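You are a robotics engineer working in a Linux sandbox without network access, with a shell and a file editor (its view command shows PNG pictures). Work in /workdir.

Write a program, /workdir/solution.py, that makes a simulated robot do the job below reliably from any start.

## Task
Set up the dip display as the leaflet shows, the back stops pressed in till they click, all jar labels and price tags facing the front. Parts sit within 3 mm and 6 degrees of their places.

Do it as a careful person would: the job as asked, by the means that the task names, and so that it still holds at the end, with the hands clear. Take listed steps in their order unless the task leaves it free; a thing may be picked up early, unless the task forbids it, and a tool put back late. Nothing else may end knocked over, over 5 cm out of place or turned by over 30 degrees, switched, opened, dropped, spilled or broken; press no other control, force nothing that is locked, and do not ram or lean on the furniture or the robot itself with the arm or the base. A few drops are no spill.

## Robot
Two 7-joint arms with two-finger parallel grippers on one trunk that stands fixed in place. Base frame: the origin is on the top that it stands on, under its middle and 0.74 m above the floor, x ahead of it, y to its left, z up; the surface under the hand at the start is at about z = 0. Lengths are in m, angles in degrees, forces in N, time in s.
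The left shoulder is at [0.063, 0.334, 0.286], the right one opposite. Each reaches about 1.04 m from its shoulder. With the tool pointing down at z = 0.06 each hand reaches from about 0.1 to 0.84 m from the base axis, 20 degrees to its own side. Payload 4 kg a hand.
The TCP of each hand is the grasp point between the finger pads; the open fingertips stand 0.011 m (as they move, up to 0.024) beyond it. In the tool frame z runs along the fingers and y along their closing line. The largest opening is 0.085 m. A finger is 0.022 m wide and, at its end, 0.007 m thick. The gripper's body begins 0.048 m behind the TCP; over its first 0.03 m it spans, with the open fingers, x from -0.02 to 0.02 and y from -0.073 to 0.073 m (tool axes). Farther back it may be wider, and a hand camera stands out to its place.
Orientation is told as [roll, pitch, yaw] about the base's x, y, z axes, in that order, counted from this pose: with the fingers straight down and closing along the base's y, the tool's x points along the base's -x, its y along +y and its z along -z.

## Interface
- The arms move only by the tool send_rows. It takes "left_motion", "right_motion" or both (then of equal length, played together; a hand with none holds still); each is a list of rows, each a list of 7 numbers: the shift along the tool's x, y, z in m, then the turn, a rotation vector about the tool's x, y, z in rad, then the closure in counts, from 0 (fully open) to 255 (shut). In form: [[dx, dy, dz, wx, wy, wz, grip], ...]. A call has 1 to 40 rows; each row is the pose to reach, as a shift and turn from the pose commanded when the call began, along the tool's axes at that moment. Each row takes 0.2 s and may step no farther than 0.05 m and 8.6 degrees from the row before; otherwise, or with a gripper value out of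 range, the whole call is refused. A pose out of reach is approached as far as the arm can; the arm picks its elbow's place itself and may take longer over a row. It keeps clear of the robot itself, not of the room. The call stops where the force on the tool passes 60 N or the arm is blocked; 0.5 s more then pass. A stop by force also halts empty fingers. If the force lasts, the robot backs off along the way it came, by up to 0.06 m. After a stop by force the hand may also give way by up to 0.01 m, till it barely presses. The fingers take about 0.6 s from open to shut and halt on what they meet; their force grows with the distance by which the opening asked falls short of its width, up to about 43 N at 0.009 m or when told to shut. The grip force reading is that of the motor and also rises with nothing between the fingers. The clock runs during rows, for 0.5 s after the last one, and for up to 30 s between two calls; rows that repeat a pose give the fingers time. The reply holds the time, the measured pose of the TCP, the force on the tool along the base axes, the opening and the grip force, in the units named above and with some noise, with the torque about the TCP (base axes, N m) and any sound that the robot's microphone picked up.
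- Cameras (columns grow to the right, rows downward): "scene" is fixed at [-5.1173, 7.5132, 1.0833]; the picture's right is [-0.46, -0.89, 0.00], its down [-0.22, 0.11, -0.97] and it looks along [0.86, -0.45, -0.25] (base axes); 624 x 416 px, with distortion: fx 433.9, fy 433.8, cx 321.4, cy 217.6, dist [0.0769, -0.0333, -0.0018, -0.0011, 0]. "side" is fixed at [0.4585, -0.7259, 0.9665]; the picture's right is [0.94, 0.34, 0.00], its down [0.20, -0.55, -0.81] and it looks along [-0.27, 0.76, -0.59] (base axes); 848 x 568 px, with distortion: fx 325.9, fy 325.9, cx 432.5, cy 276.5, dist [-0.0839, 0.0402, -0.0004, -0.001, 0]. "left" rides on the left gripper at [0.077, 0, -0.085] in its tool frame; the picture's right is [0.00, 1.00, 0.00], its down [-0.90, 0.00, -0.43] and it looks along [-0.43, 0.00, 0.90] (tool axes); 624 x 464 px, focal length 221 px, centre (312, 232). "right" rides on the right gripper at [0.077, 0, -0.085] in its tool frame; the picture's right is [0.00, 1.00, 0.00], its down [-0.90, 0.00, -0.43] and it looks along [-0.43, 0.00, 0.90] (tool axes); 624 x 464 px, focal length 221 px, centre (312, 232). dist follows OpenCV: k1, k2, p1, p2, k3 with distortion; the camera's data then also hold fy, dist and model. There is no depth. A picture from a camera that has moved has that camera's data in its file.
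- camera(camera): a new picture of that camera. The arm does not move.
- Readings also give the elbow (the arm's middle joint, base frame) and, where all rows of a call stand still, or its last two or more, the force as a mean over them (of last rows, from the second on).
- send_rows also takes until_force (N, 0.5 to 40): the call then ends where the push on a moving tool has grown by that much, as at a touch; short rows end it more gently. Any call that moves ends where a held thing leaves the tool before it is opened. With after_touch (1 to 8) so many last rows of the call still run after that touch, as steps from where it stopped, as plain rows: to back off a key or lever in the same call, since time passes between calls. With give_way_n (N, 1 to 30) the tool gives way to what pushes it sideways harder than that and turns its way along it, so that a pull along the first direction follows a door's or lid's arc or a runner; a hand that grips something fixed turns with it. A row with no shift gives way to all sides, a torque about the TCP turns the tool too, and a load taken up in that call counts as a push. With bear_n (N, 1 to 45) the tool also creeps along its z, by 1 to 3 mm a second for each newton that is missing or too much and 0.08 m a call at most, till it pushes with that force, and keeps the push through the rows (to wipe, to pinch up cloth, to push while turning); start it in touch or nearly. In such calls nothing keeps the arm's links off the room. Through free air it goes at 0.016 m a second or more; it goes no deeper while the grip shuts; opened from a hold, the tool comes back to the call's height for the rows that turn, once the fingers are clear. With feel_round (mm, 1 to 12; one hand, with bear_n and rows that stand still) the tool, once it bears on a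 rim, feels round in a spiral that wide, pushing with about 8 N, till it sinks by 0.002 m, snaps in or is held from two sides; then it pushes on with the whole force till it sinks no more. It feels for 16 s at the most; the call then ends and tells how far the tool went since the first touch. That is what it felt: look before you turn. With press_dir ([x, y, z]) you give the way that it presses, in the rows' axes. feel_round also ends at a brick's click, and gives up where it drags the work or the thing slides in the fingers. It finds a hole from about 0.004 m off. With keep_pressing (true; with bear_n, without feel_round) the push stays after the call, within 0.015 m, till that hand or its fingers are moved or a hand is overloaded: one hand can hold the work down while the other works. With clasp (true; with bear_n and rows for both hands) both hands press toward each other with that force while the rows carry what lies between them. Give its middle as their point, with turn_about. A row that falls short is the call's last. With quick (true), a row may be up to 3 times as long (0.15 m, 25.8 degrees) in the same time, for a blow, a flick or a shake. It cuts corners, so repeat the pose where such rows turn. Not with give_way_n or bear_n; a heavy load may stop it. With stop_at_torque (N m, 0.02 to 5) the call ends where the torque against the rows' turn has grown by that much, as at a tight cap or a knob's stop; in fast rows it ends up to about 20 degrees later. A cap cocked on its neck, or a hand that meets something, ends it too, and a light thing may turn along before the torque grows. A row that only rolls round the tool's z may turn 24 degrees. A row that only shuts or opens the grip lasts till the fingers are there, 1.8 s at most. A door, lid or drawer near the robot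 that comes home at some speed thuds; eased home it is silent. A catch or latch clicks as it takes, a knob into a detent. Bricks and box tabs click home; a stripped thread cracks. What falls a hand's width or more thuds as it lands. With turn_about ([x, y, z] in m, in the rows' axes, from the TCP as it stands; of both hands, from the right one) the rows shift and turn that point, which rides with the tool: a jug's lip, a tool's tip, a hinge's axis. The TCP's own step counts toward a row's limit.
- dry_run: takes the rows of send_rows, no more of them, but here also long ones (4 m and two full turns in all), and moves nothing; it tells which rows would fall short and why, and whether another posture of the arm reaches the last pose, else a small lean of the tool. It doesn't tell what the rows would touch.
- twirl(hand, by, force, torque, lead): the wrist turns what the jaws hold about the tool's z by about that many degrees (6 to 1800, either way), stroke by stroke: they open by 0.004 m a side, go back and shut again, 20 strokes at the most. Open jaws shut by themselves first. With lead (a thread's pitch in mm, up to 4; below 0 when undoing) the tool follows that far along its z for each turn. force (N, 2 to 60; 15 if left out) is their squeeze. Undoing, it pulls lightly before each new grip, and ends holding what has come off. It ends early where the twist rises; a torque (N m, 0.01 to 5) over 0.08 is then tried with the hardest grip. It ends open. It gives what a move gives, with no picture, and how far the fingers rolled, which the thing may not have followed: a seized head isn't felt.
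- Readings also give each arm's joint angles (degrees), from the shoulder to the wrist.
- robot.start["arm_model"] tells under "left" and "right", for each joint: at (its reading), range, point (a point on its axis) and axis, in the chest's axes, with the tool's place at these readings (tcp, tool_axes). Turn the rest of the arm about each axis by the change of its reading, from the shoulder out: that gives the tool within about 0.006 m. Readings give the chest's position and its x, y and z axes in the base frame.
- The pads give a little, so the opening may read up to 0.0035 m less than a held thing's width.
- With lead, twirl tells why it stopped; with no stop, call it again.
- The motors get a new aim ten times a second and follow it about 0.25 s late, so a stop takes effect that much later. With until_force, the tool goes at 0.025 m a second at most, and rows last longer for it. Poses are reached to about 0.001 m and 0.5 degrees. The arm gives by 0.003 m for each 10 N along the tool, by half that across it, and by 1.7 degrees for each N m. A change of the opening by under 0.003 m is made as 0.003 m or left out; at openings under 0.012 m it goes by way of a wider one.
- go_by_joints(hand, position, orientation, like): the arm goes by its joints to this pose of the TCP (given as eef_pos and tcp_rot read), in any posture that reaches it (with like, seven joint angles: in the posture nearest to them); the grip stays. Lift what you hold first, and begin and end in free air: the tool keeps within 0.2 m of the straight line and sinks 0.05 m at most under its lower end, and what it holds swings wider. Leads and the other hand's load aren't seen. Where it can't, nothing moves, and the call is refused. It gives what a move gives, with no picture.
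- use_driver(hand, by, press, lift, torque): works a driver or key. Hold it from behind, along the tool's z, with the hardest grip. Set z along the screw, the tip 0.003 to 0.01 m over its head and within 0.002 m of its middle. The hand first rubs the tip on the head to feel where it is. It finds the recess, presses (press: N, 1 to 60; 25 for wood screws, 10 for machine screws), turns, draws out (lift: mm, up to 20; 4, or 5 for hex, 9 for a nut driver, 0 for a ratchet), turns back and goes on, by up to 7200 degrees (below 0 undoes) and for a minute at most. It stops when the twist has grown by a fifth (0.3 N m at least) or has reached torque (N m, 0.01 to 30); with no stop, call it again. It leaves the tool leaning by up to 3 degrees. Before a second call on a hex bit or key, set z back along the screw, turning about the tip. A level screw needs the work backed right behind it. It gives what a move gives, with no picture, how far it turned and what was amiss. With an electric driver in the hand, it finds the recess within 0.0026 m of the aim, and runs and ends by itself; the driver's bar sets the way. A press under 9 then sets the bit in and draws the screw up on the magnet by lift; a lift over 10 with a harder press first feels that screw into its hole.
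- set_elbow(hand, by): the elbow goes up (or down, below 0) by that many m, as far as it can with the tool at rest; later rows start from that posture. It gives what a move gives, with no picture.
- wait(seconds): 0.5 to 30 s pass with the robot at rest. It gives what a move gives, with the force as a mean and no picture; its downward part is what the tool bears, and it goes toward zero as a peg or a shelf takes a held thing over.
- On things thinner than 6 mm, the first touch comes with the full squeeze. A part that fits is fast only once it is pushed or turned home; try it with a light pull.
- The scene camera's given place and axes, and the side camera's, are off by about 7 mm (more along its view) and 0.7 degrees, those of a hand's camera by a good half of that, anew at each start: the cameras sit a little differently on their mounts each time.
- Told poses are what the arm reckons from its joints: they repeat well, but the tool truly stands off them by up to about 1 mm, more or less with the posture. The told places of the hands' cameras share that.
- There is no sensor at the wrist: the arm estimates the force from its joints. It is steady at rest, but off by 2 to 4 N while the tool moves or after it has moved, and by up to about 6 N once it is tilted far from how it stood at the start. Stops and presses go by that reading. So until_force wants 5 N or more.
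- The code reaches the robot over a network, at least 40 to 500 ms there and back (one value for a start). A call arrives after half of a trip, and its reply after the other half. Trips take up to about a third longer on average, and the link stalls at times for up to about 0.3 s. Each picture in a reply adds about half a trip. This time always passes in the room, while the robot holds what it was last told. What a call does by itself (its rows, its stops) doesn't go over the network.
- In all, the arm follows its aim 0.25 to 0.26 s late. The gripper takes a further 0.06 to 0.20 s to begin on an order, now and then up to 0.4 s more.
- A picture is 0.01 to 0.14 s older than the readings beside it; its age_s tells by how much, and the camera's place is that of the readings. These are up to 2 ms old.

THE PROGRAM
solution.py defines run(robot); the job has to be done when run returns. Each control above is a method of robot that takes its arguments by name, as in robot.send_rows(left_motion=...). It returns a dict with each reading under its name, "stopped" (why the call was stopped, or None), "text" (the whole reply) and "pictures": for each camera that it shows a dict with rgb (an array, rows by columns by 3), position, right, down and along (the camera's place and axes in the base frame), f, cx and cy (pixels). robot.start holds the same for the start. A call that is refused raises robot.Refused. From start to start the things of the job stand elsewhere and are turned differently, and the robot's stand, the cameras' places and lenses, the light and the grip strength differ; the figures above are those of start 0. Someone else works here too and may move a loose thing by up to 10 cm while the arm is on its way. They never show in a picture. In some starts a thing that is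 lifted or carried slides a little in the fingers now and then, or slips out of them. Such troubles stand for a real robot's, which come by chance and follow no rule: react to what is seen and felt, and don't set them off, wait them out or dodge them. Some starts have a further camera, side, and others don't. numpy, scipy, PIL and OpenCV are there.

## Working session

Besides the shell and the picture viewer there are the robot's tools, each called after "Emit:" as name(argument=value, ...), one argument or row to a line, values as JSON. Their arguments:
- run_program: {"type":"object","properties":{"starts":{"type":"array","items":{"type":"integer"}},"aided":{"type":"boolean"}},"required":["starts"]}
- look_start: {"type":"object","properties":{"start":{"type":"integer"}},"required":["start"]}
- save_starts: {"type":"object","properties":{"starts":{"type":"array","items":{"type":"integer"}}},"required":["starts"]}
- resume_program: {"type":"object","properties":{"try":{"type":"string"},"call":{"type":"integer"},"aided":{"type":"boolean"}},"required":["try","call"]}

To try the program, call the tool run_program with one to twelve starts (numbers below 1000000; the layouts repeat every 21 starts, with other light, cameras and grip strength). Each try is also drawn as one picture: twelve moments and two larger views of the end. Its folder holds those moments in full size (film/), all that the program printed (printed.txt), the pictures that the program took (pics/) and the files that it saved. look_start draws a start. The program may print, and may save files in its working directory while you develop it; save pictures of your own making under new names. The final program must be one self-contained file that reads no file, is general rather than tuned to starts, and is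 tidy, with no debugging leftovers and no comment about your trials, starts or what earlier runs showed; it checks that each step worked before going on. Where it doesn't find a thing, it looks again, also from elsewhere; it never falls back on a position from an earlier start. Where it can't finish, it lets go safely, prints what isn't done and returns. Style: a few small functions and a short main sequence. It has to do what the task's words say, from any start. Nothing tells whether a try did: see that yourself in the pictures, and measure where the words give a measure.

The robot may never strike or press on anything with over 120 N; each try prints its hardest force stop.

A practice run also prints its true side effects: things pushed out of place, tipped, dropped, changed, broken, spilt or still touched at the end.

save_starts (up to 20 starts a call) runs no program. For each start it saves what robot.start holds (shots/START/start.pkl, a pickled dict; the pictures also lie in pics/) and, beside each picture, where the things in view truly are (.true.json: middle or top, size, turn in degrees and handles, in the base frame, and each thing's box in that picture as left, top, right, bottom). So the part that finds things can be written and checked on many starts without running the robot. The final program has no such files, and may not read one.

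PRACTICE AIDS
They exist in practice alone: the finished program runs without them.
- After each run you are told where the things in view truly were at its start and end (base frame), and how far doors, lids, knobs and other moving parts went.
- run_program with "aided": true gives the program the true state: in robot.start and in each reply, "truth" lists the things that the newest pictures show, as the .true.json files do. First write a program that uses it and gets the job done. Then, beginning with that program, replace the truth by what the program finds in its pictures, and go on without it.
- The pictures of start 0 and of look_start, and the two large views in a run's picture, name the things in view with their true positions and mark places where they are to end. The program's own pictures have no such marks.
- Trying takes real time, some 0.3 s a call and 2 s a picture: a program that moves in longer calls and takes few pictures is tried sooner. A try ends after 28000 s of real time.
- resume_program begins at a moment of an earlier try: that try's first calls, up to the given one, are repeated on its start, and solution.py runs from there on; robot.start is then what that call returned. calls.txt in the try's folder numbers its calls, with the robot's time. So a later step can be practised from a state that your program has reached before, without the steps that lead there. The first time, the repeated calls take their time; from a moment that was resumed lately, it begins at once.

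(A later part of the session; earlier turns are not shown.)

```bash
cd /workdir; cat src/b_arm.py src/d_plan.py
```

```text
# ---------------------------------------------------------------- arms

DOWN = np.diag([1., -1, -1])
LENS = frame([0.077, 0, -0.085], np.array([-0.4307, 0, 0.9025]), np.array([-0.9025, 0, -0.4307]))
WIDEST = 0.085
SLIDE = dict(divider=0.03, fence=0.017, stop=0.028, jar=0.013, tag=0.012, flag=0.035)  # till a part leaves the pads


@functools.cache
def bare_hand(gap_mm):
    return Scene([Body('hand', pose(), solids=gripper(gap_mm))])


def line(start, goal, step=0.04):
    """Poses along the straight way to a goal, as far apart as rows may be."""
    far, turn = apart(start, goal)
    n = int(np.ceil(max(far / step, turn / 8) - 1e-6))
    return [start @ untwist(twist(inv(start) @ goal) * k / n) for k in range(1, n + 1)]


class Arm:
    """One arm: its readings, what it can reach, and its moves."""

    def __init__(self, robot, name):
        model = robot.start['arm_model'][name]
        points = np.vstack([model['point'], model['tcp']]) + robot.start['chest position']
        self.robot, self.name, self.sense = robot, name, np.sign(model['axis'][0][2])
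        self.shoulder = np.r_[points[0, :2], points[1, 2]]
        self.upper, self.fore, self.length = (np.linalg.norm(points[i] - points[i + 2]) for i in (1, 3, 5))
        self.rest = self.unchart([110 * np.sign(self.shoulder[1]), 0.36, 0.34, 0, 0, 0])
        self.mount, self.gain = np.eye(4), np.ones(3, np.float32)
        self.closure, self.clicked = 0, False
        self.held = self.grasp = self.width = None
        self.read(robot.start)

    def read(self, reply):
        turn = Rotation.from_euler('xyz', reply[f'{self.name}_tcp_rot'], degrees=True).as_matrix()
        self.pose = pose(reply[f'{self.name}_eef_pos'], turn @ np.diag([-1., 1, -1]))
        self.gap, self.joints = reply[f'{self.name}_finger_gap'], reply[f'{self.name}_joint angles']
        self.force, self.elbow = np.array(reply[f'{self.name}_ft_force']), np.array(reply[f'{self.name}_elbow'])
        self.clicked = self.clicked or any(sound in reply['text'] for sound in ('snap', 'click'))
        if self.held:
            self.held.pose = self.pose @ inv(self.grasp)
            if self.gap < 0.4 * self.width or 'left the tool' in reply['text']:
                part, self.held = self.held, None
                raise Lost(part, 'has slipped out of the fingers')
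        return reply

    @property
    def idle(self):
        return apart(self.pose, self.rest)[0] < 0.02

    def wrist(self, tools):
        return tools[..., :3, 3] - self.length * tools[..., :3, 2]

    def bodies(self):
        """The hand and the two long links, as they stand now."""
        links = [Body('link', frame(a, b - a, np.cross(b - a, [0.1, 0.2, 1])))
                 for a, b in ((self.shoulder, self.elbow), (self.elbow, self.wrist(self.pose)))]
        return [Body('hand', self.pose, solids=gripper(round(self.gap / MM)))] + links

    def load(self, gap):
        """The hand at its opening and another, with what it holds and as far down as that may slide; tool frame."""
        bodies = [Body('hand', pose(), solids=gripper(round(g / MM))) for g in {self.gap, gap} - {None}]
        if self.held:
            bodies += [self.held.at(inv(self.pose) @ shifted(self.held.pose, -Z * by)) for by in (0, SLIDE[self.held.kind])]
        return Scene(bodies)

    def chart(self, tool):
        """A tool pose as the wrist's bearing and distance, the TCP's height, and the tool's lean and spin."""
        out = self.wrist(tool) - self.shoulder
        bearing = np.degrees(np.arctan2(out[1], out[0]))
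        local = pose(turn=-Z * bearing) @ tool
        lean = np.cross(-Z, local[:3, 2])
        lean *= angle(-Z, local[:3, 2]) / max(np.linalg.norm(lean), 1e-9)
        return np.array([bearing, np.hypot(*out[:2]), tool[2, 3], *lean[:2], yaw_of(pose(turn=-lean) @ local)])

    def unchart(self, chart):
        bearing, radius, height, lean_x, lean_y, spin = chart
        tool = pose(turn=Z * bearing) @ pose(turn=[lean_x, lean_y, 0]) @ pose(turn=Z * spin) @ pose(turn=DOWN)
        tool[:3, 3] = self.shoulder + heading(bearing) * radius + self.length * tool[:3, 2]
        tool[2, 3] = height
        return tool

    def posture(self, tools):
        """Joint angles for one tool pose or many, with the elbow up; nan where it is too near or too far."""
        out = self.wrist(tools) - self.shoulder
        far = np.linalg.norm(out, axis=-1)
        far = np.where((far > 0.25) & (far < 0.72), far, np.nan)
        bend = np.arccos((far ** 2 - self.upper ** 2 - self.fore ** 2) / (2 * self.upper * self.fore))
        lift = np.arccos((far ** 2 + self.upper ** 2 - self.fore ** 2) / (2 * self.upper * far))
        bearing, tilt = np.arctan2(out[..., 1], out[..., 0]), np.arccos(out[..., 2] / far) - lift
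        forearm = Rotation.from_euler('zy', -np.stack([bearing, np.nan_to_num(tilt + bend)], -1)).as_matrix()
        hand = forearm @ tools[..., :3, :3]
        roll, spin = np.arctan2(hand[..., 1, 2], hand[..., 0, 2]), np.arctan2(-hand[..., 2, 1], hand[..., 2, 0])
        flex = np.arccos(hand[..., 2, 2].clip(-1, 1))
        return np.degrees([self.sense * bearing, tilt, 0 * far, bend, -self.sense * roll, flex, -self.sense * spin])

    def elbow_for(self, tool):
        bearing, tilt = self.posture(tool)[:2]
        cos, sin, _ = heading(tilt)
        return self.shoulder + self.upper * (sin * heading(self.sense * bearing) + cos * Z)

    def strain(self, tools):
        """How awkward tool poses are: about 0 if easy, inf if out of reach."""
        joints = self.posture(tools)
        bend, roll, flex, spin = np.abs(joints[3:])
        yaw = np.degrees(np.arctan2(tools[..., 1, 0] + tools[..., 0, 1], tools[..., 0, 0] - tools[..., 1, 1]))
        wound = np.abs((yaw - self.sense * joints[0] + 180) % 360 - 180)
        over = np.array([(bend - 125) / 18.7, (42 - bend) / 20, (flex - 95) / 17, (30 - flex) / 30, (roll - 60) / 60,
                         (spin - 125) / 42, (wound - 125) / 42]).clip(0)
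        return np.where(over.max(0) <= 1, (over ** 2).sum(0) + (80 - bend).clip(0) / 100, np.inf)

    def links_clear(self, tool, scene):
        """Whether the elbow and the forearm keep off the scene."""
        elbow = self.elbow_for(tool)
        return np.isnan(elbow).any() or scene.distance(np.linspace(elbow, self.wrist(tool), 8), 0.07) > 0.06

    def rows(self, path):
        """Rows along a path; their turns go on past half a turn."""
        rows, turn = [], np.zeros(3)
        for six in (twist(inv(self.pose) @ p) for p in path):
            turns = six[3:], six[3:] - 2 * np.pi * unit(six[3:] + 1e-12)
            turn = min(turns, key=lambda t: np.linalg.norm(t - turn))
            rows.append([*six[:3].tolist(), *turn.tolist(), self.closure])
        return rows

    def can_follow(self, path):
        reply = self.robot.dry_run(**{f'{self.name}_motion': self.rows(path)})
        return 'fall short' not in reply['text']

    def send(self, path, **options):
        return self.read(self.robot.send_rows(**{f'{self.name}_motion': self.rows(path)}, **options))

    def move(self, goal, step=0.04):
        self.follow(line(self.pose, goal, step))

    def attempt(self, path, slack=0.008, **options):
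        """Follow a path as far as the arm can; whether it got through. It doesn't keep pushing on what held it back."""
        reply = self.send(path, **options)
        far, turn = apart(self.pose, path[-1])
        if not reply['stopped'] and 'out of reach' not in reply['text'] and slack < far < 0.02:
            self.nudge((self.pose - path[-1])[:3, 3])
        return not reply['stopped'] and far <= slack and turn <= 3

    def follow(self, path):
        for first in range(0, len(path), 20):
            if not self.attempt(path[first:first + 20]):
                raise Trouble(f'the {self.name} hand did not get through')

    def settle(self, goal):
        """Move to a goal and take out what the arm falls short."""
        for _ in range(3):
            self.move(goal)
            far, turn = apart(self.pose, goal)
            if far < 0.00025 and turn < 0.2:
                break

    def nudge(self, by):
        """Shift the commanded pose, which differs from the measured one while the tool bears on something."""
        return self.send(line(self.pose, shifted(self.pose, by)) or [self.pose])

    def probe(self, goal, force):
        """Go slowly toward a goal till the tool meets this force; how far short it ended."""
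        self.attempt(line(self.pose, goal, max(0.005, apart(self.pose, goal)[0] / 39)) or [goal], 0.002, until_force=force)
        return apart(self.pose, goal)[0]

    def feel(self, reach):
        """Bear down lightly and feel round for a slot, this many mm wide; whether the held part is in one."""
        reply = self.send([self.pose] * 3, bear_n=9, feel_round=reach, press_dir=(-self.pose[2, :3]).tolist())
        return 'it sank' in (reply['stopped'] or '')

    def fingers(self, gap):
        closure = self.closure if gap is None else int(np.clip(round(255 * (1 - gap / WIDEST)), 0, 255))
        if closure != self.closure:
            self.closure = closure
            self.send([self.pose] * 2)

    def raise_elbow(self):
        """Plans count on the elbow being up, and rows let it wander."""
        sag = self.elbow_for(self.pose)[2] - self.elbow[2]
        if sag > 0.015:
            self.read(self.robot.set_elbow(hand=self.name, by=float(sag)))

    def arc(self, start, goal, bulge):
        """Poses from start to goal round the shoulder, turning the way that the last joint allows."""
        a, b = self.chart(start), self.chart(goal)
        wound = self.sense * (self.joints[6] + self.joints[4] * np.cos(np.radians(self.joints[5])))
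        a[5] += 360 * round((wound - a[5]) / 360)

        def poses(n):
            return [self.unchart(a + (b - a) * t + np.eye(6)[1] * bulge * 4 * t * (1 - t))
                    for t in np.linspace(0, 1, n + 1)]

        longest = max(max(apart(p, q) / np.array([0.035, 7])) for p, q in itertools.pairwise(poses(8)))
        return poses(int(8 * longest) + 1)

    def raised(self, tool, height, slant, load, things):
        """A tool pose lifted to a height and drawn away from a near shoulder by a share of that, if things leave room."""
        away = (tool[:3, 3] - np.abs(self.shoulder) * [1, np.sign(tool[1, 3]), 1]) * [1, 1, 0]
        above = shifted(tool, Z * max(0, height - tool[2, 3]))
        aside = shifted(above, slant * unit(away) * (above - tool)[2, 3])
        if not slant or np.linalg.norm(away) > 0.25:
            return above
        least = things.clearance(load, tool, 0.004) - MM
        return aside if all(things.clearance(load, p, 0.004) > least for p in line(tool, aside, 0.015)) else above

    def travel(self, goal, gap, things, guard, robot):
        """Rise, set the fingers, cross at the least height that clears things, guard and robot, and come down."""
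        self.raise_elbow()
        if apart(self.pose, goal)[0] < 0.012 and apart(self.pose, goal)[1] < 5:
            self.move(goal)
            return self.fingers(gap)
        load, things, below, robot = self.load(gap), Scene(things), Scene(things + [guard]), Scene(robot)
        near = min(robot.clearance(load, p, 0.01) for p in (self.pose, goal)) - 0.002
        for bulge, slant in ((0, 0), (0, 0.5), (-0.07, 0), (0.07, 0), (0.07, 0.5), (0, 1), (0.07, 1)):
            for height in min(self.pose[2, 3], goal[2, 3]) + np.r_[0:0.2:0.02, 0.2:0.31:0.05]:
                start, end = (self.raised(p, height, slant, load, things) for p in (self.pose, goal))
                path = self.arc(start, end, bulge)
                if all(below.clearance(load, p) > 0.015 and robot.clearance(load, p, 0.01) > near
                       and self.links_clear(p, below) for p in path):
                    if self.can_follow(path[::len(path) // 30 + 1] + [end, goal]):
                        self.move(start)
                        self.fingers(gap)
                        self.follow(path[1:])
                        return self.descend(goal)
                    break
        return self.swing(goal, gap, load, things)

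    def swing(self, goal, gap, load, things):
        """Change the arm's posture high above the table, then come down to the goal."""
        high = 0.36 if self.held else 0.3
        starts = [self.raised(self.pose, high - less, slant, load, things) for less in (0.06, 0.1) for slant in (0, 0.5, 1)]
        self.attempt(line(self.pose, next((p for p in starts if self.can_follow([p])), starts[0])) or [self.pose])
        self.fingers(gap)
        ends = (self.raised(goal, height, slant, load, things) for height in (high, 0.25, 0.2) for slant in (0, 0.5))
        for end in (p for p in ends if np.isfinite(self.posture(p)).all()):
            turn = Rotation.from_matrix(end[:3, :3] @ np.diag([-1., 1, -1])).as_euler('xyz', degrees=True)
            with contextlib.suppress(self.robot.Refused):
                self.read(self.robot.go_by_joints(hand=self.name, position=end[:3, 3].tolist(),
                                                  orientation=turn.tolist(), like=self.posture(end).tolist()))
                return self.descend(goal)
        raise Trouble(f'the {self.name} hand finds no way')

    def descend(self, goal):
        """Come down to a goal; slowly among the things, or with a part in hand, which may hang lower than it did."""
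        if not self.held and self.pose[2, 3] > max(0.131, goal[2, 3] + MM):
            share = min(1, (self.pose[2, 3] - 0.13) / (self.pose - goal)[2, 3])
            self.move(shifted(goal, (1 - share) * (self.pose - goal)[:3, 3]))
        if self.pose[2, 3] > goal[2, 3] + 0.002 and self.probe(goal, 12) > 0.008 and not self.held:
            raise Trouble(f'something is in the way of the {self.name} hand')


# ---------------------------------------------------------------- grasps

def by_edges(face, height, points):
    """Pinches across the top and the bottom edge of a lying plate, squarely or aslant."""
    return [(cos * Z + sin * face, height * cos + 4 * abs(sin), points, 1 + height / 2 * abs(sin), 2 + 8 * abs(sin))
            for cos, sin, _ in map(heading, range(-30, 31, 10))]


# Ways to pinch each kind: closing axis, width, points between the pads, their distance from the fingertips, cost.
PINCHES = dict(
    divider=[(Y, 4, [(0, 0, 32)], 10, 0), (Y, 4, [(x, 0, 34) for x in (-30, 30)], 10, 1),
             (Y, 4, [(x, 0, 34) for x in (-55, 55)], 10, 2.5), *by_edges(Y, 40, [(x, 0, 32) for x in (-28, 0, 28)]),
             *by_edges(Y, 52, [(x, 0, 26) for x in (-55, 55)])],
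    fence=[(X, 4, [(0, 0, 26)], 9, 0), (X, 4, [(0, y, 28) for y in (0, -68, 68)], 8, 2.5),
           *by_edges(X, 34, [(0, y, 17) for y in (-85, -45, 0, 45, 85)])],
    stop=[(Y, 12, [(1, 0, 36)], 10, 0), (Y, 12, [(4, 0, 32), (2, 0, 42), (7, 0, 34)], 8, 1),
          (Y, 44, [(-14.5, 0, 45), (-14.5, 0, 57)], 0.5, 4), (X, 3, [(-14.5, y, 52) for y in (-20, 20)], 8, 3),
          (X, 3, [(-14.5, y, 57) for y in (-22, 22)], 5, 4)],
    tag=[(X, 9, [(0, 0, 28)], 9, 0), (X, 9, [(0, 0, 36)], 6, 0.5), (X, 9, [(0, y, 36) for y in (-12, 12)], 6, 1),
         (X, 9, [(0, y, 36) for y in (-22, 22)], 6, 1.5), (Y, 56, [(0, 0, 32), (0, 0, 34), (1.5, 0, 34)], 2, 1.5),
         *[(heading(a), 56, [(0.5, 0, 36), (1.5, 0, 38)], 2, 3) for a in (85, 95)], (Y, 56, [(x, 0, 26) for x in (-2.5, 2.5)], 0.5, 4),
         (Z, 42, [(x, 0, 21) for x in (-2.5, 2.5)], 0.5, 4)],
    flag=[(X, 4, [(0, 0, 130)], 10, 0), (X, 4, [(0, y, 135) for y in (-25, 25)], 10, 2),
          (Y, 12, [(0, 0, z) for z in (55, 80)], 1, 3), *by_edges(X, 50, [(0, y, 130) for y in (-27, 27)])],
    jar=[(heading(a), w, [(0, 0, z)], depth, cost) for a in range(0, 180, 15)
         for w, z, depth, cost in ((46, 67, 6.5, 0), (54, 35, 10, 3))] + [(Z, 74, [(0, 0, 37)], 8, 6)])
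# Points on top of each kind, where the shut fingertips press it home.
TOPS = dict(divider=[(0, 0, 52)], fence=[(0, 0, 34)], stop=[(1, 0, 56)], tag=[(0, y, 42) for y in (0, -20, 20)])
TWO_FACED = ('divider', 'fence', 'flag')
BACK = 0.045


def opening(width):
    """How wide the fingers open round a part."""
    return width + (0.005 if width > 0.055 else 0.010 if width > 0.005 else 0.012)


class Grasp:
    """A tool pose in a part's frame, with the width between the fingers."""

    def __init__(self, where, width, cost):
        self.pose, self.width, self.cost = where, width, cost

    def hand(self, opened=True):
        return bare_hand(round((opening(self.width) if opened else self.width) / MM))


@functools.cache
def grasps(kind):
    out = []
    for closing, width, points, depth, cost in PINCHES[kind]:
        for point, lean, side in itertools.product(points, range(4, 360, 5) if kind == 'tag' else range(0, 360, 10), (-1, 1)):
            along = apply(pose(turn=closing * lean), next(a for a in (-Z, X, Y) if abs(a @ closing) < 1e-6))
            place = np.array(point) * MM + along * (depth * MM - tip(width * MM))
            out.append(Grasp(frame(place, along, side * closing), width * MM, cost))
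    return out


@functools.cache
def presses(kind):
    leans = [Z * 0] + [heading(a) * lean for a in range(0, 360, 45) for lean in (12, 24, 34)]
    return np.array([pose(np.array(point) * MM, lean) @ pose(Z * tip(0), Z * yaw) @ pose(turn=DOWN)
                     for point, lean, yaw in itertools.product(TOPS[kind], leans, range(0, 360, 45))])


def backed(tool, by=BACK):
    return shifted(tool, -by * tool[:3, 2])


def effort(arm, tools):
    """The cost of tool poses, as far as the arm goes."""
    lean = np.degrees(np.arccos((-tools[..., 2, 2]).clip(-1, 1)))
    return np.where(lean > 72, np.inf, (lean / 25) ** 2 + 2 * arm.strain(tools))


@functools.lru_cache(50000)
def tightness(arm, grasp, part, scene):
    """The cost of the narrowest gap while the hand comes to a part or leaves it; inf if it can't."""
    tool = part.pose @ grasp.pose
    high = shifted(tool, Z * 0.09 - (0.03 * tool[:3, 2] * [1, 1, 0] if part.kind == 'tag' else 0))
    hovers = backed(tool), shifted(tool, Z * 0.03), high
    if arm.strain(np.array(hovers)).max() == np.inf or not arm.links_clear(tool, scene):
        return np.inf
    opened = [backed(tool, by) for by in (0, 0.015, 0.03, BACK)] + [shifted(hovers[0], Z * 0.04)]
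    itself = Scene([part])
    ways = ([(scene, grasp.hand(), p) for p in opened] + [(scene, grasp.hand(False), p) for p in hovers[1:]]
            + [(itself, grasp.hand(), p) for p in opened[:2]])
    least = 0.005
    for others, hand, place in ways:
        gap = others.clearance(hand, place, least)
        least = least if others is itself and gap > MM else gap
        if least < -0.002:
            return np.inf
    return 2 * (1 - least / 0.005) ** 2 + 10 * max(0, 1 - least / 0.0015)


@functools.lru_cache(1000)
def efforts(arm, part):
    return effort(arm, part.pose @ np.array([grasp.pose for grasp in grasps(part.kind)]))


def best_grasp(room, arms, stages, limit):
    """The best (cost, arm, grasp) under a limit that serves at all stages, each a part as it stands and its scene."""
    options, rough = grasps(stages[0][0].kind), []
    for arm in arms:
        costs = np.array([g.cost for g in options]) + arm.idle + sum(efforts(arm, part) for part, _ in stages)
        rough += [(costs[k], arm, options[k]) for k in np.flatnonzero(costs < limit) if (arm, options[k]) not in room.banned]
    best = limit, None, None
    for cost, arm, grasp in sorted(rough, key=lambda option: option[0]):
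        for stage in stages[::-1]:
            cost += tightness(arm, grasp, *stage) if cost < best[0] else 0
        best = (cost, arm, grasp) if cost < best[0] else best
    return best if best[1] else (np.inf, None, None)


def releases(part, seat):
    """The (cost, part as it is let go) for a seat. A tag may be tipped forward in its slot, for room, and drop home."""
    if part.kind in TWO_FACED:
        return [(0, part.at(seat)), (4, part.at(seat @ pose(turn=Z * 180)))]
    if part.kind != 'tag' or seat[2, 3] < 2 * MM or not part.at(seat).upright:
        return [(0, part.at(seat))]
    mouth = pose(Z * 0.01)
    return [(0.4 * k, part.at(seat @ mouth @ pose(turn=-Y * tipped) @ inv(mouth) @ pose(Z * short * MM)))
            for k, (tipped, short) in enumerate(((0, 0), (0, 4), (3, 2), (0, 6.5), (6, 4), (1, 6.5), (-1, 6.5), (-2, 6.5)))]


def stands(part, room):
    """The (cost, pose) of places where a part can be left for a new grip: free seats, or the bare table."""
    seats = [(3, seat) for seat in room.free_seats(part) if part.kind != 'jar']
    if part.kind not in ('jar', 'tag'):
        return seats
    if part.upright:
        yaws = (0, -60, 60) if part.kind == 'tag' else (0, 120, -120)
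        return seats + [(6, pose(spot, Z * yaw)) for spot in room.free_spots(part) for yaw in yaws]
    rests = [rest for rest in part.rests() if rest[2, 2] > min(part.pose[2, 2] + 0.5, 0.9)]
    return [(-20 * rest[2, 2], pose(spot, Z * yaw) @ rest) for rest in rests for spot in room.free_spots(part)
            for yaw in range(0, 360, 30)]


def passes(part):
    """Leaning poses in the air between the arms, in which one hand can pass a part to the other."""
    leaning = [part.at(pose(turn=heading(toward) * 45) @ pose(turn=Z * spin))
               for toward in (0, 30, 150, 180, 210, 330) for spin in range(0, 360, 30)]
    return [body.moved(np.array([0.36, 0, 0.24]) - body.middle) for body in leaning]


Move = collections.namedtuple('Move', 'cost part arm grasp seat before', defaults=[None] * 5)


def next_move(room, part, goal):
    """The best move toward a goal: there at once, to a stand on the way, or by way of the other hand."""
    def hop(start, seat, ends, limit, arms=room.arms):
        move = Move(np.inf)
        for extra, end in ends:
            cost, arm, grasp = best_grasp(room, arms, [start, (end, scene)], min(limit, move.cost) - extra)
            move = Move(cost + extra, part, arm, grasp, seat) if arm else move
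        return move

    def better(move, extra):
        return min(best, move._replace(cost=move.cost + extra), key=lambda m: m.cost)

    scene = room.scene(part)
    here = part.at(part.pose), scene
    unsure = part.kind in ('jar', 'tag') and not part.upright  # set up and looked at before it goes to its goal
    home, *seats = [(extra, seat, releases(part, seat)) for extra, seat in [(0, goal)] + stands(part, room)]
    best = Move(np.inf) if unsure else hop(here, *home[1:], np.inf)
    for extra, seat, ends in seats if best.cost > 9 else ():
        first = hop(here, seat, ends, best.cost - extra)
        if first.arm:
            rest = 0 if unsure else hop((part.at(seat), scene), *home[1:], best.cost - extra - first.cost).cost
            best = better(first, extra + rest)
    seats += [home] * (not unsure)
    limit = best.cost - min((extra for extra, *_ in seats), default=0) - 4
    gives = [] if part.upright else [hop(here, aloft.pose, [(4, aloft)], limit) for aloft in passes(part)]
    for give in sorted((give for give in gives if give.arm), key=lambda give: give.cost)[:16]:
        hand = Body('hand', give.seat @ give.grasp.pose, solids=give.grasp.hand().solids)
        aloft = part.at(give.seat), Scene([hand.moved(shift * 0.006) for shift in (*np.eye(3), *-np.eye(3))])
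        for extra, seat, ends in seats:
            take = hop(aloft, seat, ends, best.cost - extra - give.cost, [room.other(give.arm)])
            best = better(take._replace(before=give), extra + give.cost)
    return best


def ways_in(room, arm, seat):
    """The poses in which the held part can be let go over a seat, gripped as it is now; the best first."""
    grasp, scene = Grasp(arm.grasp, arm.width, 0), room.scene(arm.held)
    costs = {end: extra + effort(arm, end.pose @ arm.grasp) + tightness(arm, grasp, end, scene)
             + apart(arm.pose, end.pose @ arm.grasp)[1] / 90 for extra, end in releases(arm.held, seat)}
    ends = [end.pose for end in sorted(costs, key=costs.get) if costs[end] < np.inf]
    if not ends:
        raise Trouble(f'there is no room to set down the {arm.held}')
    return [end for end in ends if apart(end, ends[0])[1] < 90]


def best_press(room, part, failed):
    """The arm, and the tool pose in the part's frame, with which shut fingertips best touch its top; unlike those that failed."""
    scene, itself, hand, tops = room.scene(part), Scene([part]), bare_hand(0), part.pose @ presses(part.kind)
    options = [(cost + arm.idle, arm, top) for arm in room.arms for cost, top in zip(effort(arm, tops), tops)]
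    best = np.inf, None, None
    for cost, arm, top in sorted(options, key=lambda option: option[0]):
        if cost < min(best[0], 7) and all(apart(top, part.pose @ tool)[1] > 25 for tool in failed):
            tools = [shifted(top, Z * h) for h in np.arange(0, 0.008, 0.0005)]
            tool = next((t for t in tools if itself.clearance(hand, t, MM) > -0.0002), None)
            ways = [] if tool is None else [shifted(tool, Z * h) for h in (-0.003, 0.015, 0.03)]
            gap = min((scene.clearance(hand, t, 0.005) * (arm.strain(t) < np.inf) for t in ways), default=0)
            cost += 4 * (1 - gap / 0.005) if gap > MM else np.inf
            best = (cost, arm, inv(part.pose) @ tool) if cost < best[0] else best
    if not best[1]:
        raise Trouble(f'no hand can press the {part}')
    return best[1:]


def viewpoint(arm, target, far, scene, dislike):
    """The best (cost, arm, tool pose) for seeing a point from about this far; `dislike` rates a camera pose."""
    options = []
    leans = [Z * 0] + [heading(a) * 25 for a in range(0, 360, 90)]
    for yaw, lean, slant, more in itertools.product(range(0, 360, 20), leans, (0, 20, 45), (0, 0.04, 0.08)):
        turn = pose(turn=lean) @ pose(turn=Z * yaw) @ pose(turn=DOWN)
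        tool = shifted(turn, target - apply(turn, LENS[:3, 3] + (far + more) * apply(pose(turn=-Y * slant), Z)))
        if (strain := arm.strain(tool)) < np.inf:
            options.append((2 * strain + dislike(tool @ LENS) + 15 * more + apart(arm.pose, tool)[1] / 120, tool))
    hand = bare_hand(round(WIDEST / MM))
    for cost, tool in sorted(options, key=lambda option: option[0]):
        eye = apply(tool, LENS[:3, 3])
        if (scene.clearance(hand, tool) > 0.018 and arm.links_clear(tool, scene)
                and scene.distance(np.linspace(eye, target, 12)[:6], 0.01) > 0):
            return cost, arm, tool
    return np.inf, arm, None
```

```bash
cd /workdir; cat src/f_work.py
```

```text
# ---------------------------------------------------------------- handling parts

SUNK = dict(divider=0.012, stop=0.012, fence=0.014, tag=0.01, flag=0.015)  # below the rim of the slot


def align(room, view, body):
    """Fit a body, with its holder and all in that, to a close view; how the group moved."""
    group, before = room.group(body), body.pose
    shift, turn = (2, 2, 0.5), (0, 0, 0 if body.kind == 'jar' and body.upright else 2)
    if any(arm.held is body for arm in room.arms):
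        shift, turn = 3, 5
    if group[0].kind in SEATS:
        level = pose(group[0].pose[:3, 3] * [1, 1, 0], Z * yaw_of(group[0].pose)) @ inv(group[0].pose)
        turn = 0.12, 0.12, 0.7
        for member in group:
            member.pose = level @ member.pose
    share, count = fit([view], group, room.others(group), spreads(shift, turn), (7, 4, 2, 2), pose(group[0].middle))
    if group[0].kind != 'base' and count > 20 and share < 0.3:
        raise Lost(group[0], 'is not where it was')
    return body.pose @ inv(before)


def measure(room, view, part):
    """Where a view shows a part near its believed pose: a copy of it there."""
    seen = part.at(part.pose)
    spread = spreads((3, 3, 0), 0) if part.kind == 'jar' else spreads((1, 1, 4), (2, 2, 0.5))
    share, count = fit([view], [seen], room.others([part]), spread, (9, 6, 3, 2), pose(part.middle))
    if count > 20 and share < 0.35:
        raise Lost(part, 'is not where it should be')
    return seen


def face(room, jar, most):
    """Find how a jar is turned, with so many looks at where an end of its label is likely to be; whether that did it."""
    cameras, things = [], Scene(room.others([jar]))
    while (odds := read_label(jar))[5:-4].sum() > 0.001:
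        if len(cameras) == most:
            return False
        ends = (np.roll(odds, 180 - LABEL) + np.roll(odds, 180 + LABEL)).reshape(-1, 5).sum(1)

        def dislike(camera):
            weight = legibility(camera[:3, 3], jar, things, np.s_[::3, 2::5])[2].mean(0)
            return (5 * any(apart(camera, c)[0] < 0.05 for c in cameras)
                    - 12 * ends @ (weight / (weight + jar.label[3, 2::5] + 0.3)))

        view = room.peek(jar.pose[:3, 3] + Z * 0.03, 0.24, dislike)
        cameras.append(view.pose)
        room.review(view, jar)
    return True


def pick(room, arm, part, grasp):
    """Take a part and lift it clear of its seat."""
    room.go(arm, backed(part.pose @ grasp.pose), opening(grasp.width))
    view = room.look(arm)
    room.review(view)
    align(room, view, part)
    measure(room, view, part)
    tool = part.pose @ grasp.pose
    arm.move(backed(tool, 0.025))
    if arm.probe(tool, 10) < 0.003:
        arm.settle(tool)
        arm.fingers(0)
    if abs(arm.gap - grasp.width) > 0.004:
        arm.fingers(opening(grasp.width))
        arm.move(backed(tool))
        raise Trouble(f'the fingers missed the {part}')
    along_pads = twist(inv(tool) @ arm.pose) * [1, 0, 1, 0, 1, part.kind == 'jar']
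    arm.held, arm.grasp, arm.width = part, inv(part.pose) @ tool @ untwist(along_pads), grasp.width
    part.holder = None
    if room.other(arm).held:
        let_go(room.other(arm), 0.11)
    arm.move(shifted(tool, Z * 0.025), 0.007)


def hover(room, arm, end):
    """The tool pose above a seat from which the held part can be moved about, even if it has slid."""
    things, part = Scene(room.others([arm.held])), Scene([arm.held.at(pose())])
    rise = next((h for h in np.arange(0.015, 0.09, 0.005) if things.clearance(part, shifted(end, Z * h)) > 0.006), 0.09)
    tool = end @ arm.grasp
    return shifted(tool, Z * (rise + SLIDE[arm.held.kind]) - 0.012 * tool[:3, 2] * [1, 1, 0])


def over(arm, tool):
    """A tool pose moved to the height at which the hand is."""
    return shifted(tool, Z * (arm.pose[2, 3] - tool[2, 3]))


def insert(arm, tool, short):
    """Lower the held part into a slot, to end this much short of its floor; feel round for it from the rim."""
    kind = arm.held.kind
    arm.probe(shifted(tool, -Z * (0 if short > MM else 0.012)), 12)
    for reach in (5, 10, None):
        if arm.pose[2, 3] - tool[2, 3] < max(0.0015, SUNK[kind] / 2 - short) or reach and arm.feel(reach):
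            return arm.settle(over(arm, tool)) if kind == 'flag' else None
        arm.nudge(Z * 0.003)
        arm.settle(over(arm, tool))
        arm.probe(tool, 12)
    arm.move(shifted(arm.pose, Z * 0.02))
    raise Trouble(f'the {arm.held} does not go in')


def stand(arm, tool):
    """Set the held part on a top, again and again till it is on its spot, for no slot guides it."""
    aim = tool
    for _ in range(4):
        arm.probe(shifted(aim, -Z * 0.012), 10)
        off = (arm.pose - tool)[:3, 3]
        if off[2] > SLIDE[arm.held.kind] + 0.004:
            raise Trouble(f'something is in the way of the {arm.held}')
        if np.hypot(*off[:2]) < 0.0006 or arm.held.kind != 'jar':
            break
        aim = over(arm, tool)
        arm.move(shifted(aim, Z * 0.003))


def let_go(arm, back=BACK):
    arm.held = None
    arm.fingers(opening(arm.width))
    arm.move(backed(arm.pose, back), 0.015)


def put(room, arm, seat):
    """Set the held part into a seat, or on the table, and let it go."""
    part, holder = arm.held, room.holder_at(seat)
    room.go(arm, hover(room, arm, ways_in(room, arm, seat)[0]))
    if holder:
        seat = align(room, room.look(arm), holder) @ seat
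    for end in ways_in(room, arm, seat):
        tool = end @ arm.grasp
        if arm.can_follow([over(arm, tool), shifted(tool, Z * 0.005), tool]):
            break
    else:
        raise Trouble(f'the hand cannot lower the {part}')
    arm.settle(over(arm, tool))
    arm.clicked = False
    if holder and part.kind in SUNK:
        insert(arm, tool, apart(end, seat)[0])
    else:
        stand(arm, tool)
    part.pose, part.holder = seat, holder
    let_go(arm)


def set_aside(room, arm):
    """Leave the held part on the bare table, however it hangs in the fingers."""
    part = arm.held
    tools = [shifted(arm.pose, spot + Z * 0.12 - part.middle) for spot in room.free_spots(part)]
    with contextlib.suppress(Trouble):
        room.go(arm, min(tools, key=arm.strain, default=arm.pose))
        arm.probe(shifted(arm.pose, -Z * part.middle[2]), 8)
    let_go(arm)
    return part


def push(arm, free, most):
    """From a touch, bear down harder and harder, till there is a click or this force; then ease off."""
    sunk = np.zeros(3)
    while not arm.clicked and np.linalg.norm(arm.force) < most and sunk[2] > -0.06:
        force = arm.force - free
        step = np.r_[force[:2] * 0.0002, -0.005 if force[2] < 30 else -0.002]
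        sunk += step
        if arm.nudge(step)['stopped']:
            return
    arm.nudge(-sunk)


def reach_top(room, part):
    """Bring shut fingertips over a part; the arm, and the tool pose in the part's frame at which they touch it."""
    failed = []
    while True:
        arm, touch = best_press(room, part, failed)
        with contextlib.suppress(Trouble):
            room.go(arm, shifted(part.pose @ touch, Z * 0.03), 0)
            return arm, touch
        failed.append(touch)


def press(room, part):
    """Press a part home with the shut fingertips: a stop till it clicks, others till their top is at its height."""
    arm, touch = reach_top(room, part)
    align(room, room.look(arm), part)
    tool = part.pose @ touch
    arm.settle(shifted(tool, Z * 0.015))
    free, arm.clicked = arm.force, False
    arm.probe(shifted(tool, -Z * 0.012), 10)
    if arm.pose[2, 3] - tool[2, 3] > (-0.006 if part.kind == 'stop' else 0.002):
        push(arm, free, 53 if part.kind == 'stop' else 20)
    proud = arm.pose[2, 3] - tool[2, 3]
    arm.nudge(Z * 0.002)
    arm.move(shifted(tool, Z * 0.03))
    if proud < -0.006 and not arm.clicked:
        raise Lost(part, 'is not in its slot')
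    if not arm.clicked if part.kind == 'stop' else proud > 0.003:
        part.pose = shifted(part.pose, Z * max(proud, 0))
        raise Trouble(f'the {part} does not go home')


def inspect(room, view, part):
    """Check in a view that a part sits where it was set on the base; if not, note where it is."""
    seen = measure(room, view, part)
    off = (seen.pose - part.pose)[:3, 3]
    if part.kind == 'jar' and np.linalg.norm(off) > 0.002:
        part.pose, part.seat = seen.pose, None
        raise Trouble(f'the {part} is {np.linalg.norm(off) / MM:.0f} mm out of place')
    return off


def check_label(room, jar):
    """Check that a jar's label faces the way that it was meant to."""
    before = jar.pose
    jar.label = np.zeros_like(jar.label)
    jar.label[4] = -(((np.arange(360) + 180) % 360 - 180) / 6) ** 2 / 2
    face(room, jar, 2)
    turn = apart(before, jar.pose)[1]
    if turn > 3.5:
        raise Trouble(f'the label of the {jar} is turned by {turn:.0f} degrees')
    jar.pose = before
    return turn


# ---------------------------------------------------------------- the job

def plan(room, seat, goal):
    """The next move that brings a spare part of the right kind toward a seat. A fallen one is taken first."""
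    room.place_backdrop()
    spares = sorted((b for b in room.things if str(b) == str(seat) and not b.seat), key=lambda b: apart(b.pose, goal)[0])
    astray = [b for b in spares if not b.upright or not b.holder and b.pose[2, 3] > 0.01 or apart(b.pose, goal)[0] < 0.02]
    for parts in [astray[:1]] + ([[b] for b in spares] if seat.kind == 'jar' else [spares]):
        moves = [next_move(room, part, goal if readable(room, part) else pose(room.free_spots(part)[0])) for part in parts]
        if any(move.part for move in moves):
            return min(moves, key=lambda move: move.cost)
    room.banned.clear()
    raise Trouble(f'no hand can bring the {seat} to its place')


def readable(room, part):
    """False for a standing jar whose label can't be made out where it is."""
    return part.kind != 'jar' or not part.upright or bool(part.holder) or face(room, part, 8)


def carry(room, move):
    """Pick a part, and put it down or hold it out. If that fails, it goes back to its holder and the grip is banned."""
    _, part, arm, grasp, place, before = move
    if before:
        carry(room, before)
    origin, holder = part.pose, part.holder
    try:
        pick(room, arm, part, grasp)
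        if place[2, 3] > 0.15:
            room.go(arm, place @ arm.grasp)
        else:
            put(room, arm, place)
    except Lost:
        raise
    except Trouble:
        room.banned |= {(arm, g) for g in grasps(part.kind) if g.width == grasp.width and apart(g.pose, grasp.pose)[1] < 12}
        if arm.held and holder:
            put(room, arm, origin)
        raise


def fill(room, seat):
    """Move a part to a seat on the base and make sure that it sits there, or move it to a stand on the way."""
    goal = room.one('base').pose @ seat.pose
    move = plan(room, seat, goal)
    part = move.part
    carry(room, move)
    if move.seat is not goal:
        if not part.holder:
            room.refind(part)
        return
    if part.kind == 'jar':
        view = room.look(move.arm)
        align(room, view, part)
        inspect(room, view, part)
        check_label(room, part)
    elif part.kind in TOPS and not (part.kind == 'stop' and move.arm.clicked):
        press(room, part)
    part.seat = seat
    room.banned.clear()


def check(room):
    """Look at the display from above: all that was set must still be in its place."""
    base = room.one('base')
    view = room.peek(base.middle, 0.3, from_above(base.middle))
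    align(room, view, base)
    for part in room.group(base)[1:]:
        if part.kind != 'stop':
            inspect(room, view, part)


def empty(room, seats):
    return [seat for seat in seats if not any(b.seat is seat for b in room.things)]


def complete(room, steps):
    """Fill the seats of these steps in their order, the one nearest to a shoulder first, and mend any mishap."""
    mishaps, base = collections.Counter(), room.one('base').pose

    def rank(seat):
        return mishaps[seat] // 2 + min(np.hypot(*((base @ seat.pose)[:3, 3] - arm.shoulder)[:2]) for arm in room.arms)

    for _ in range(40):
        seat = next((min(seats, key=rank) for step in steps if (seats := empty(room, step))), None)
        try:
            if not seat:
                return check(room)
            fill(room, seat)
        except Trouble as why:
            print('Mishap:', why)
            mishaps[seat] += 1
            if mishaps[seat] > 8:
                break
            lost = [set_aside(room, arm) for arm in room.arms if arm.held]
            for part in dict.fromkeys(lost + ([why.part] if isinstance(why, Lost) else [])):
                room.refind(part)
    raise Trouble('too many mishaps')


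def run(robot):
    room = Room(robot)
    try:
        room.survey()
        for count in range(1, len(STEPS) + 1):
            complete(room, STEPS[:count])
    except (Trouble, robot.Refused) as why:
        print(f'Stopped: {why}. Not done:', ', '.join(map(str, empty(room, SEATS['base']))))
    with contextlib.suppress(Trouble, robot.Refused):
        for arm in sorted(room.arms, key=lambda a: not a.held):
            if arm.held:
                set_aside(room, arm)
        room.go(room.arms[0], room.arms[0].rest, WIDEST)
```

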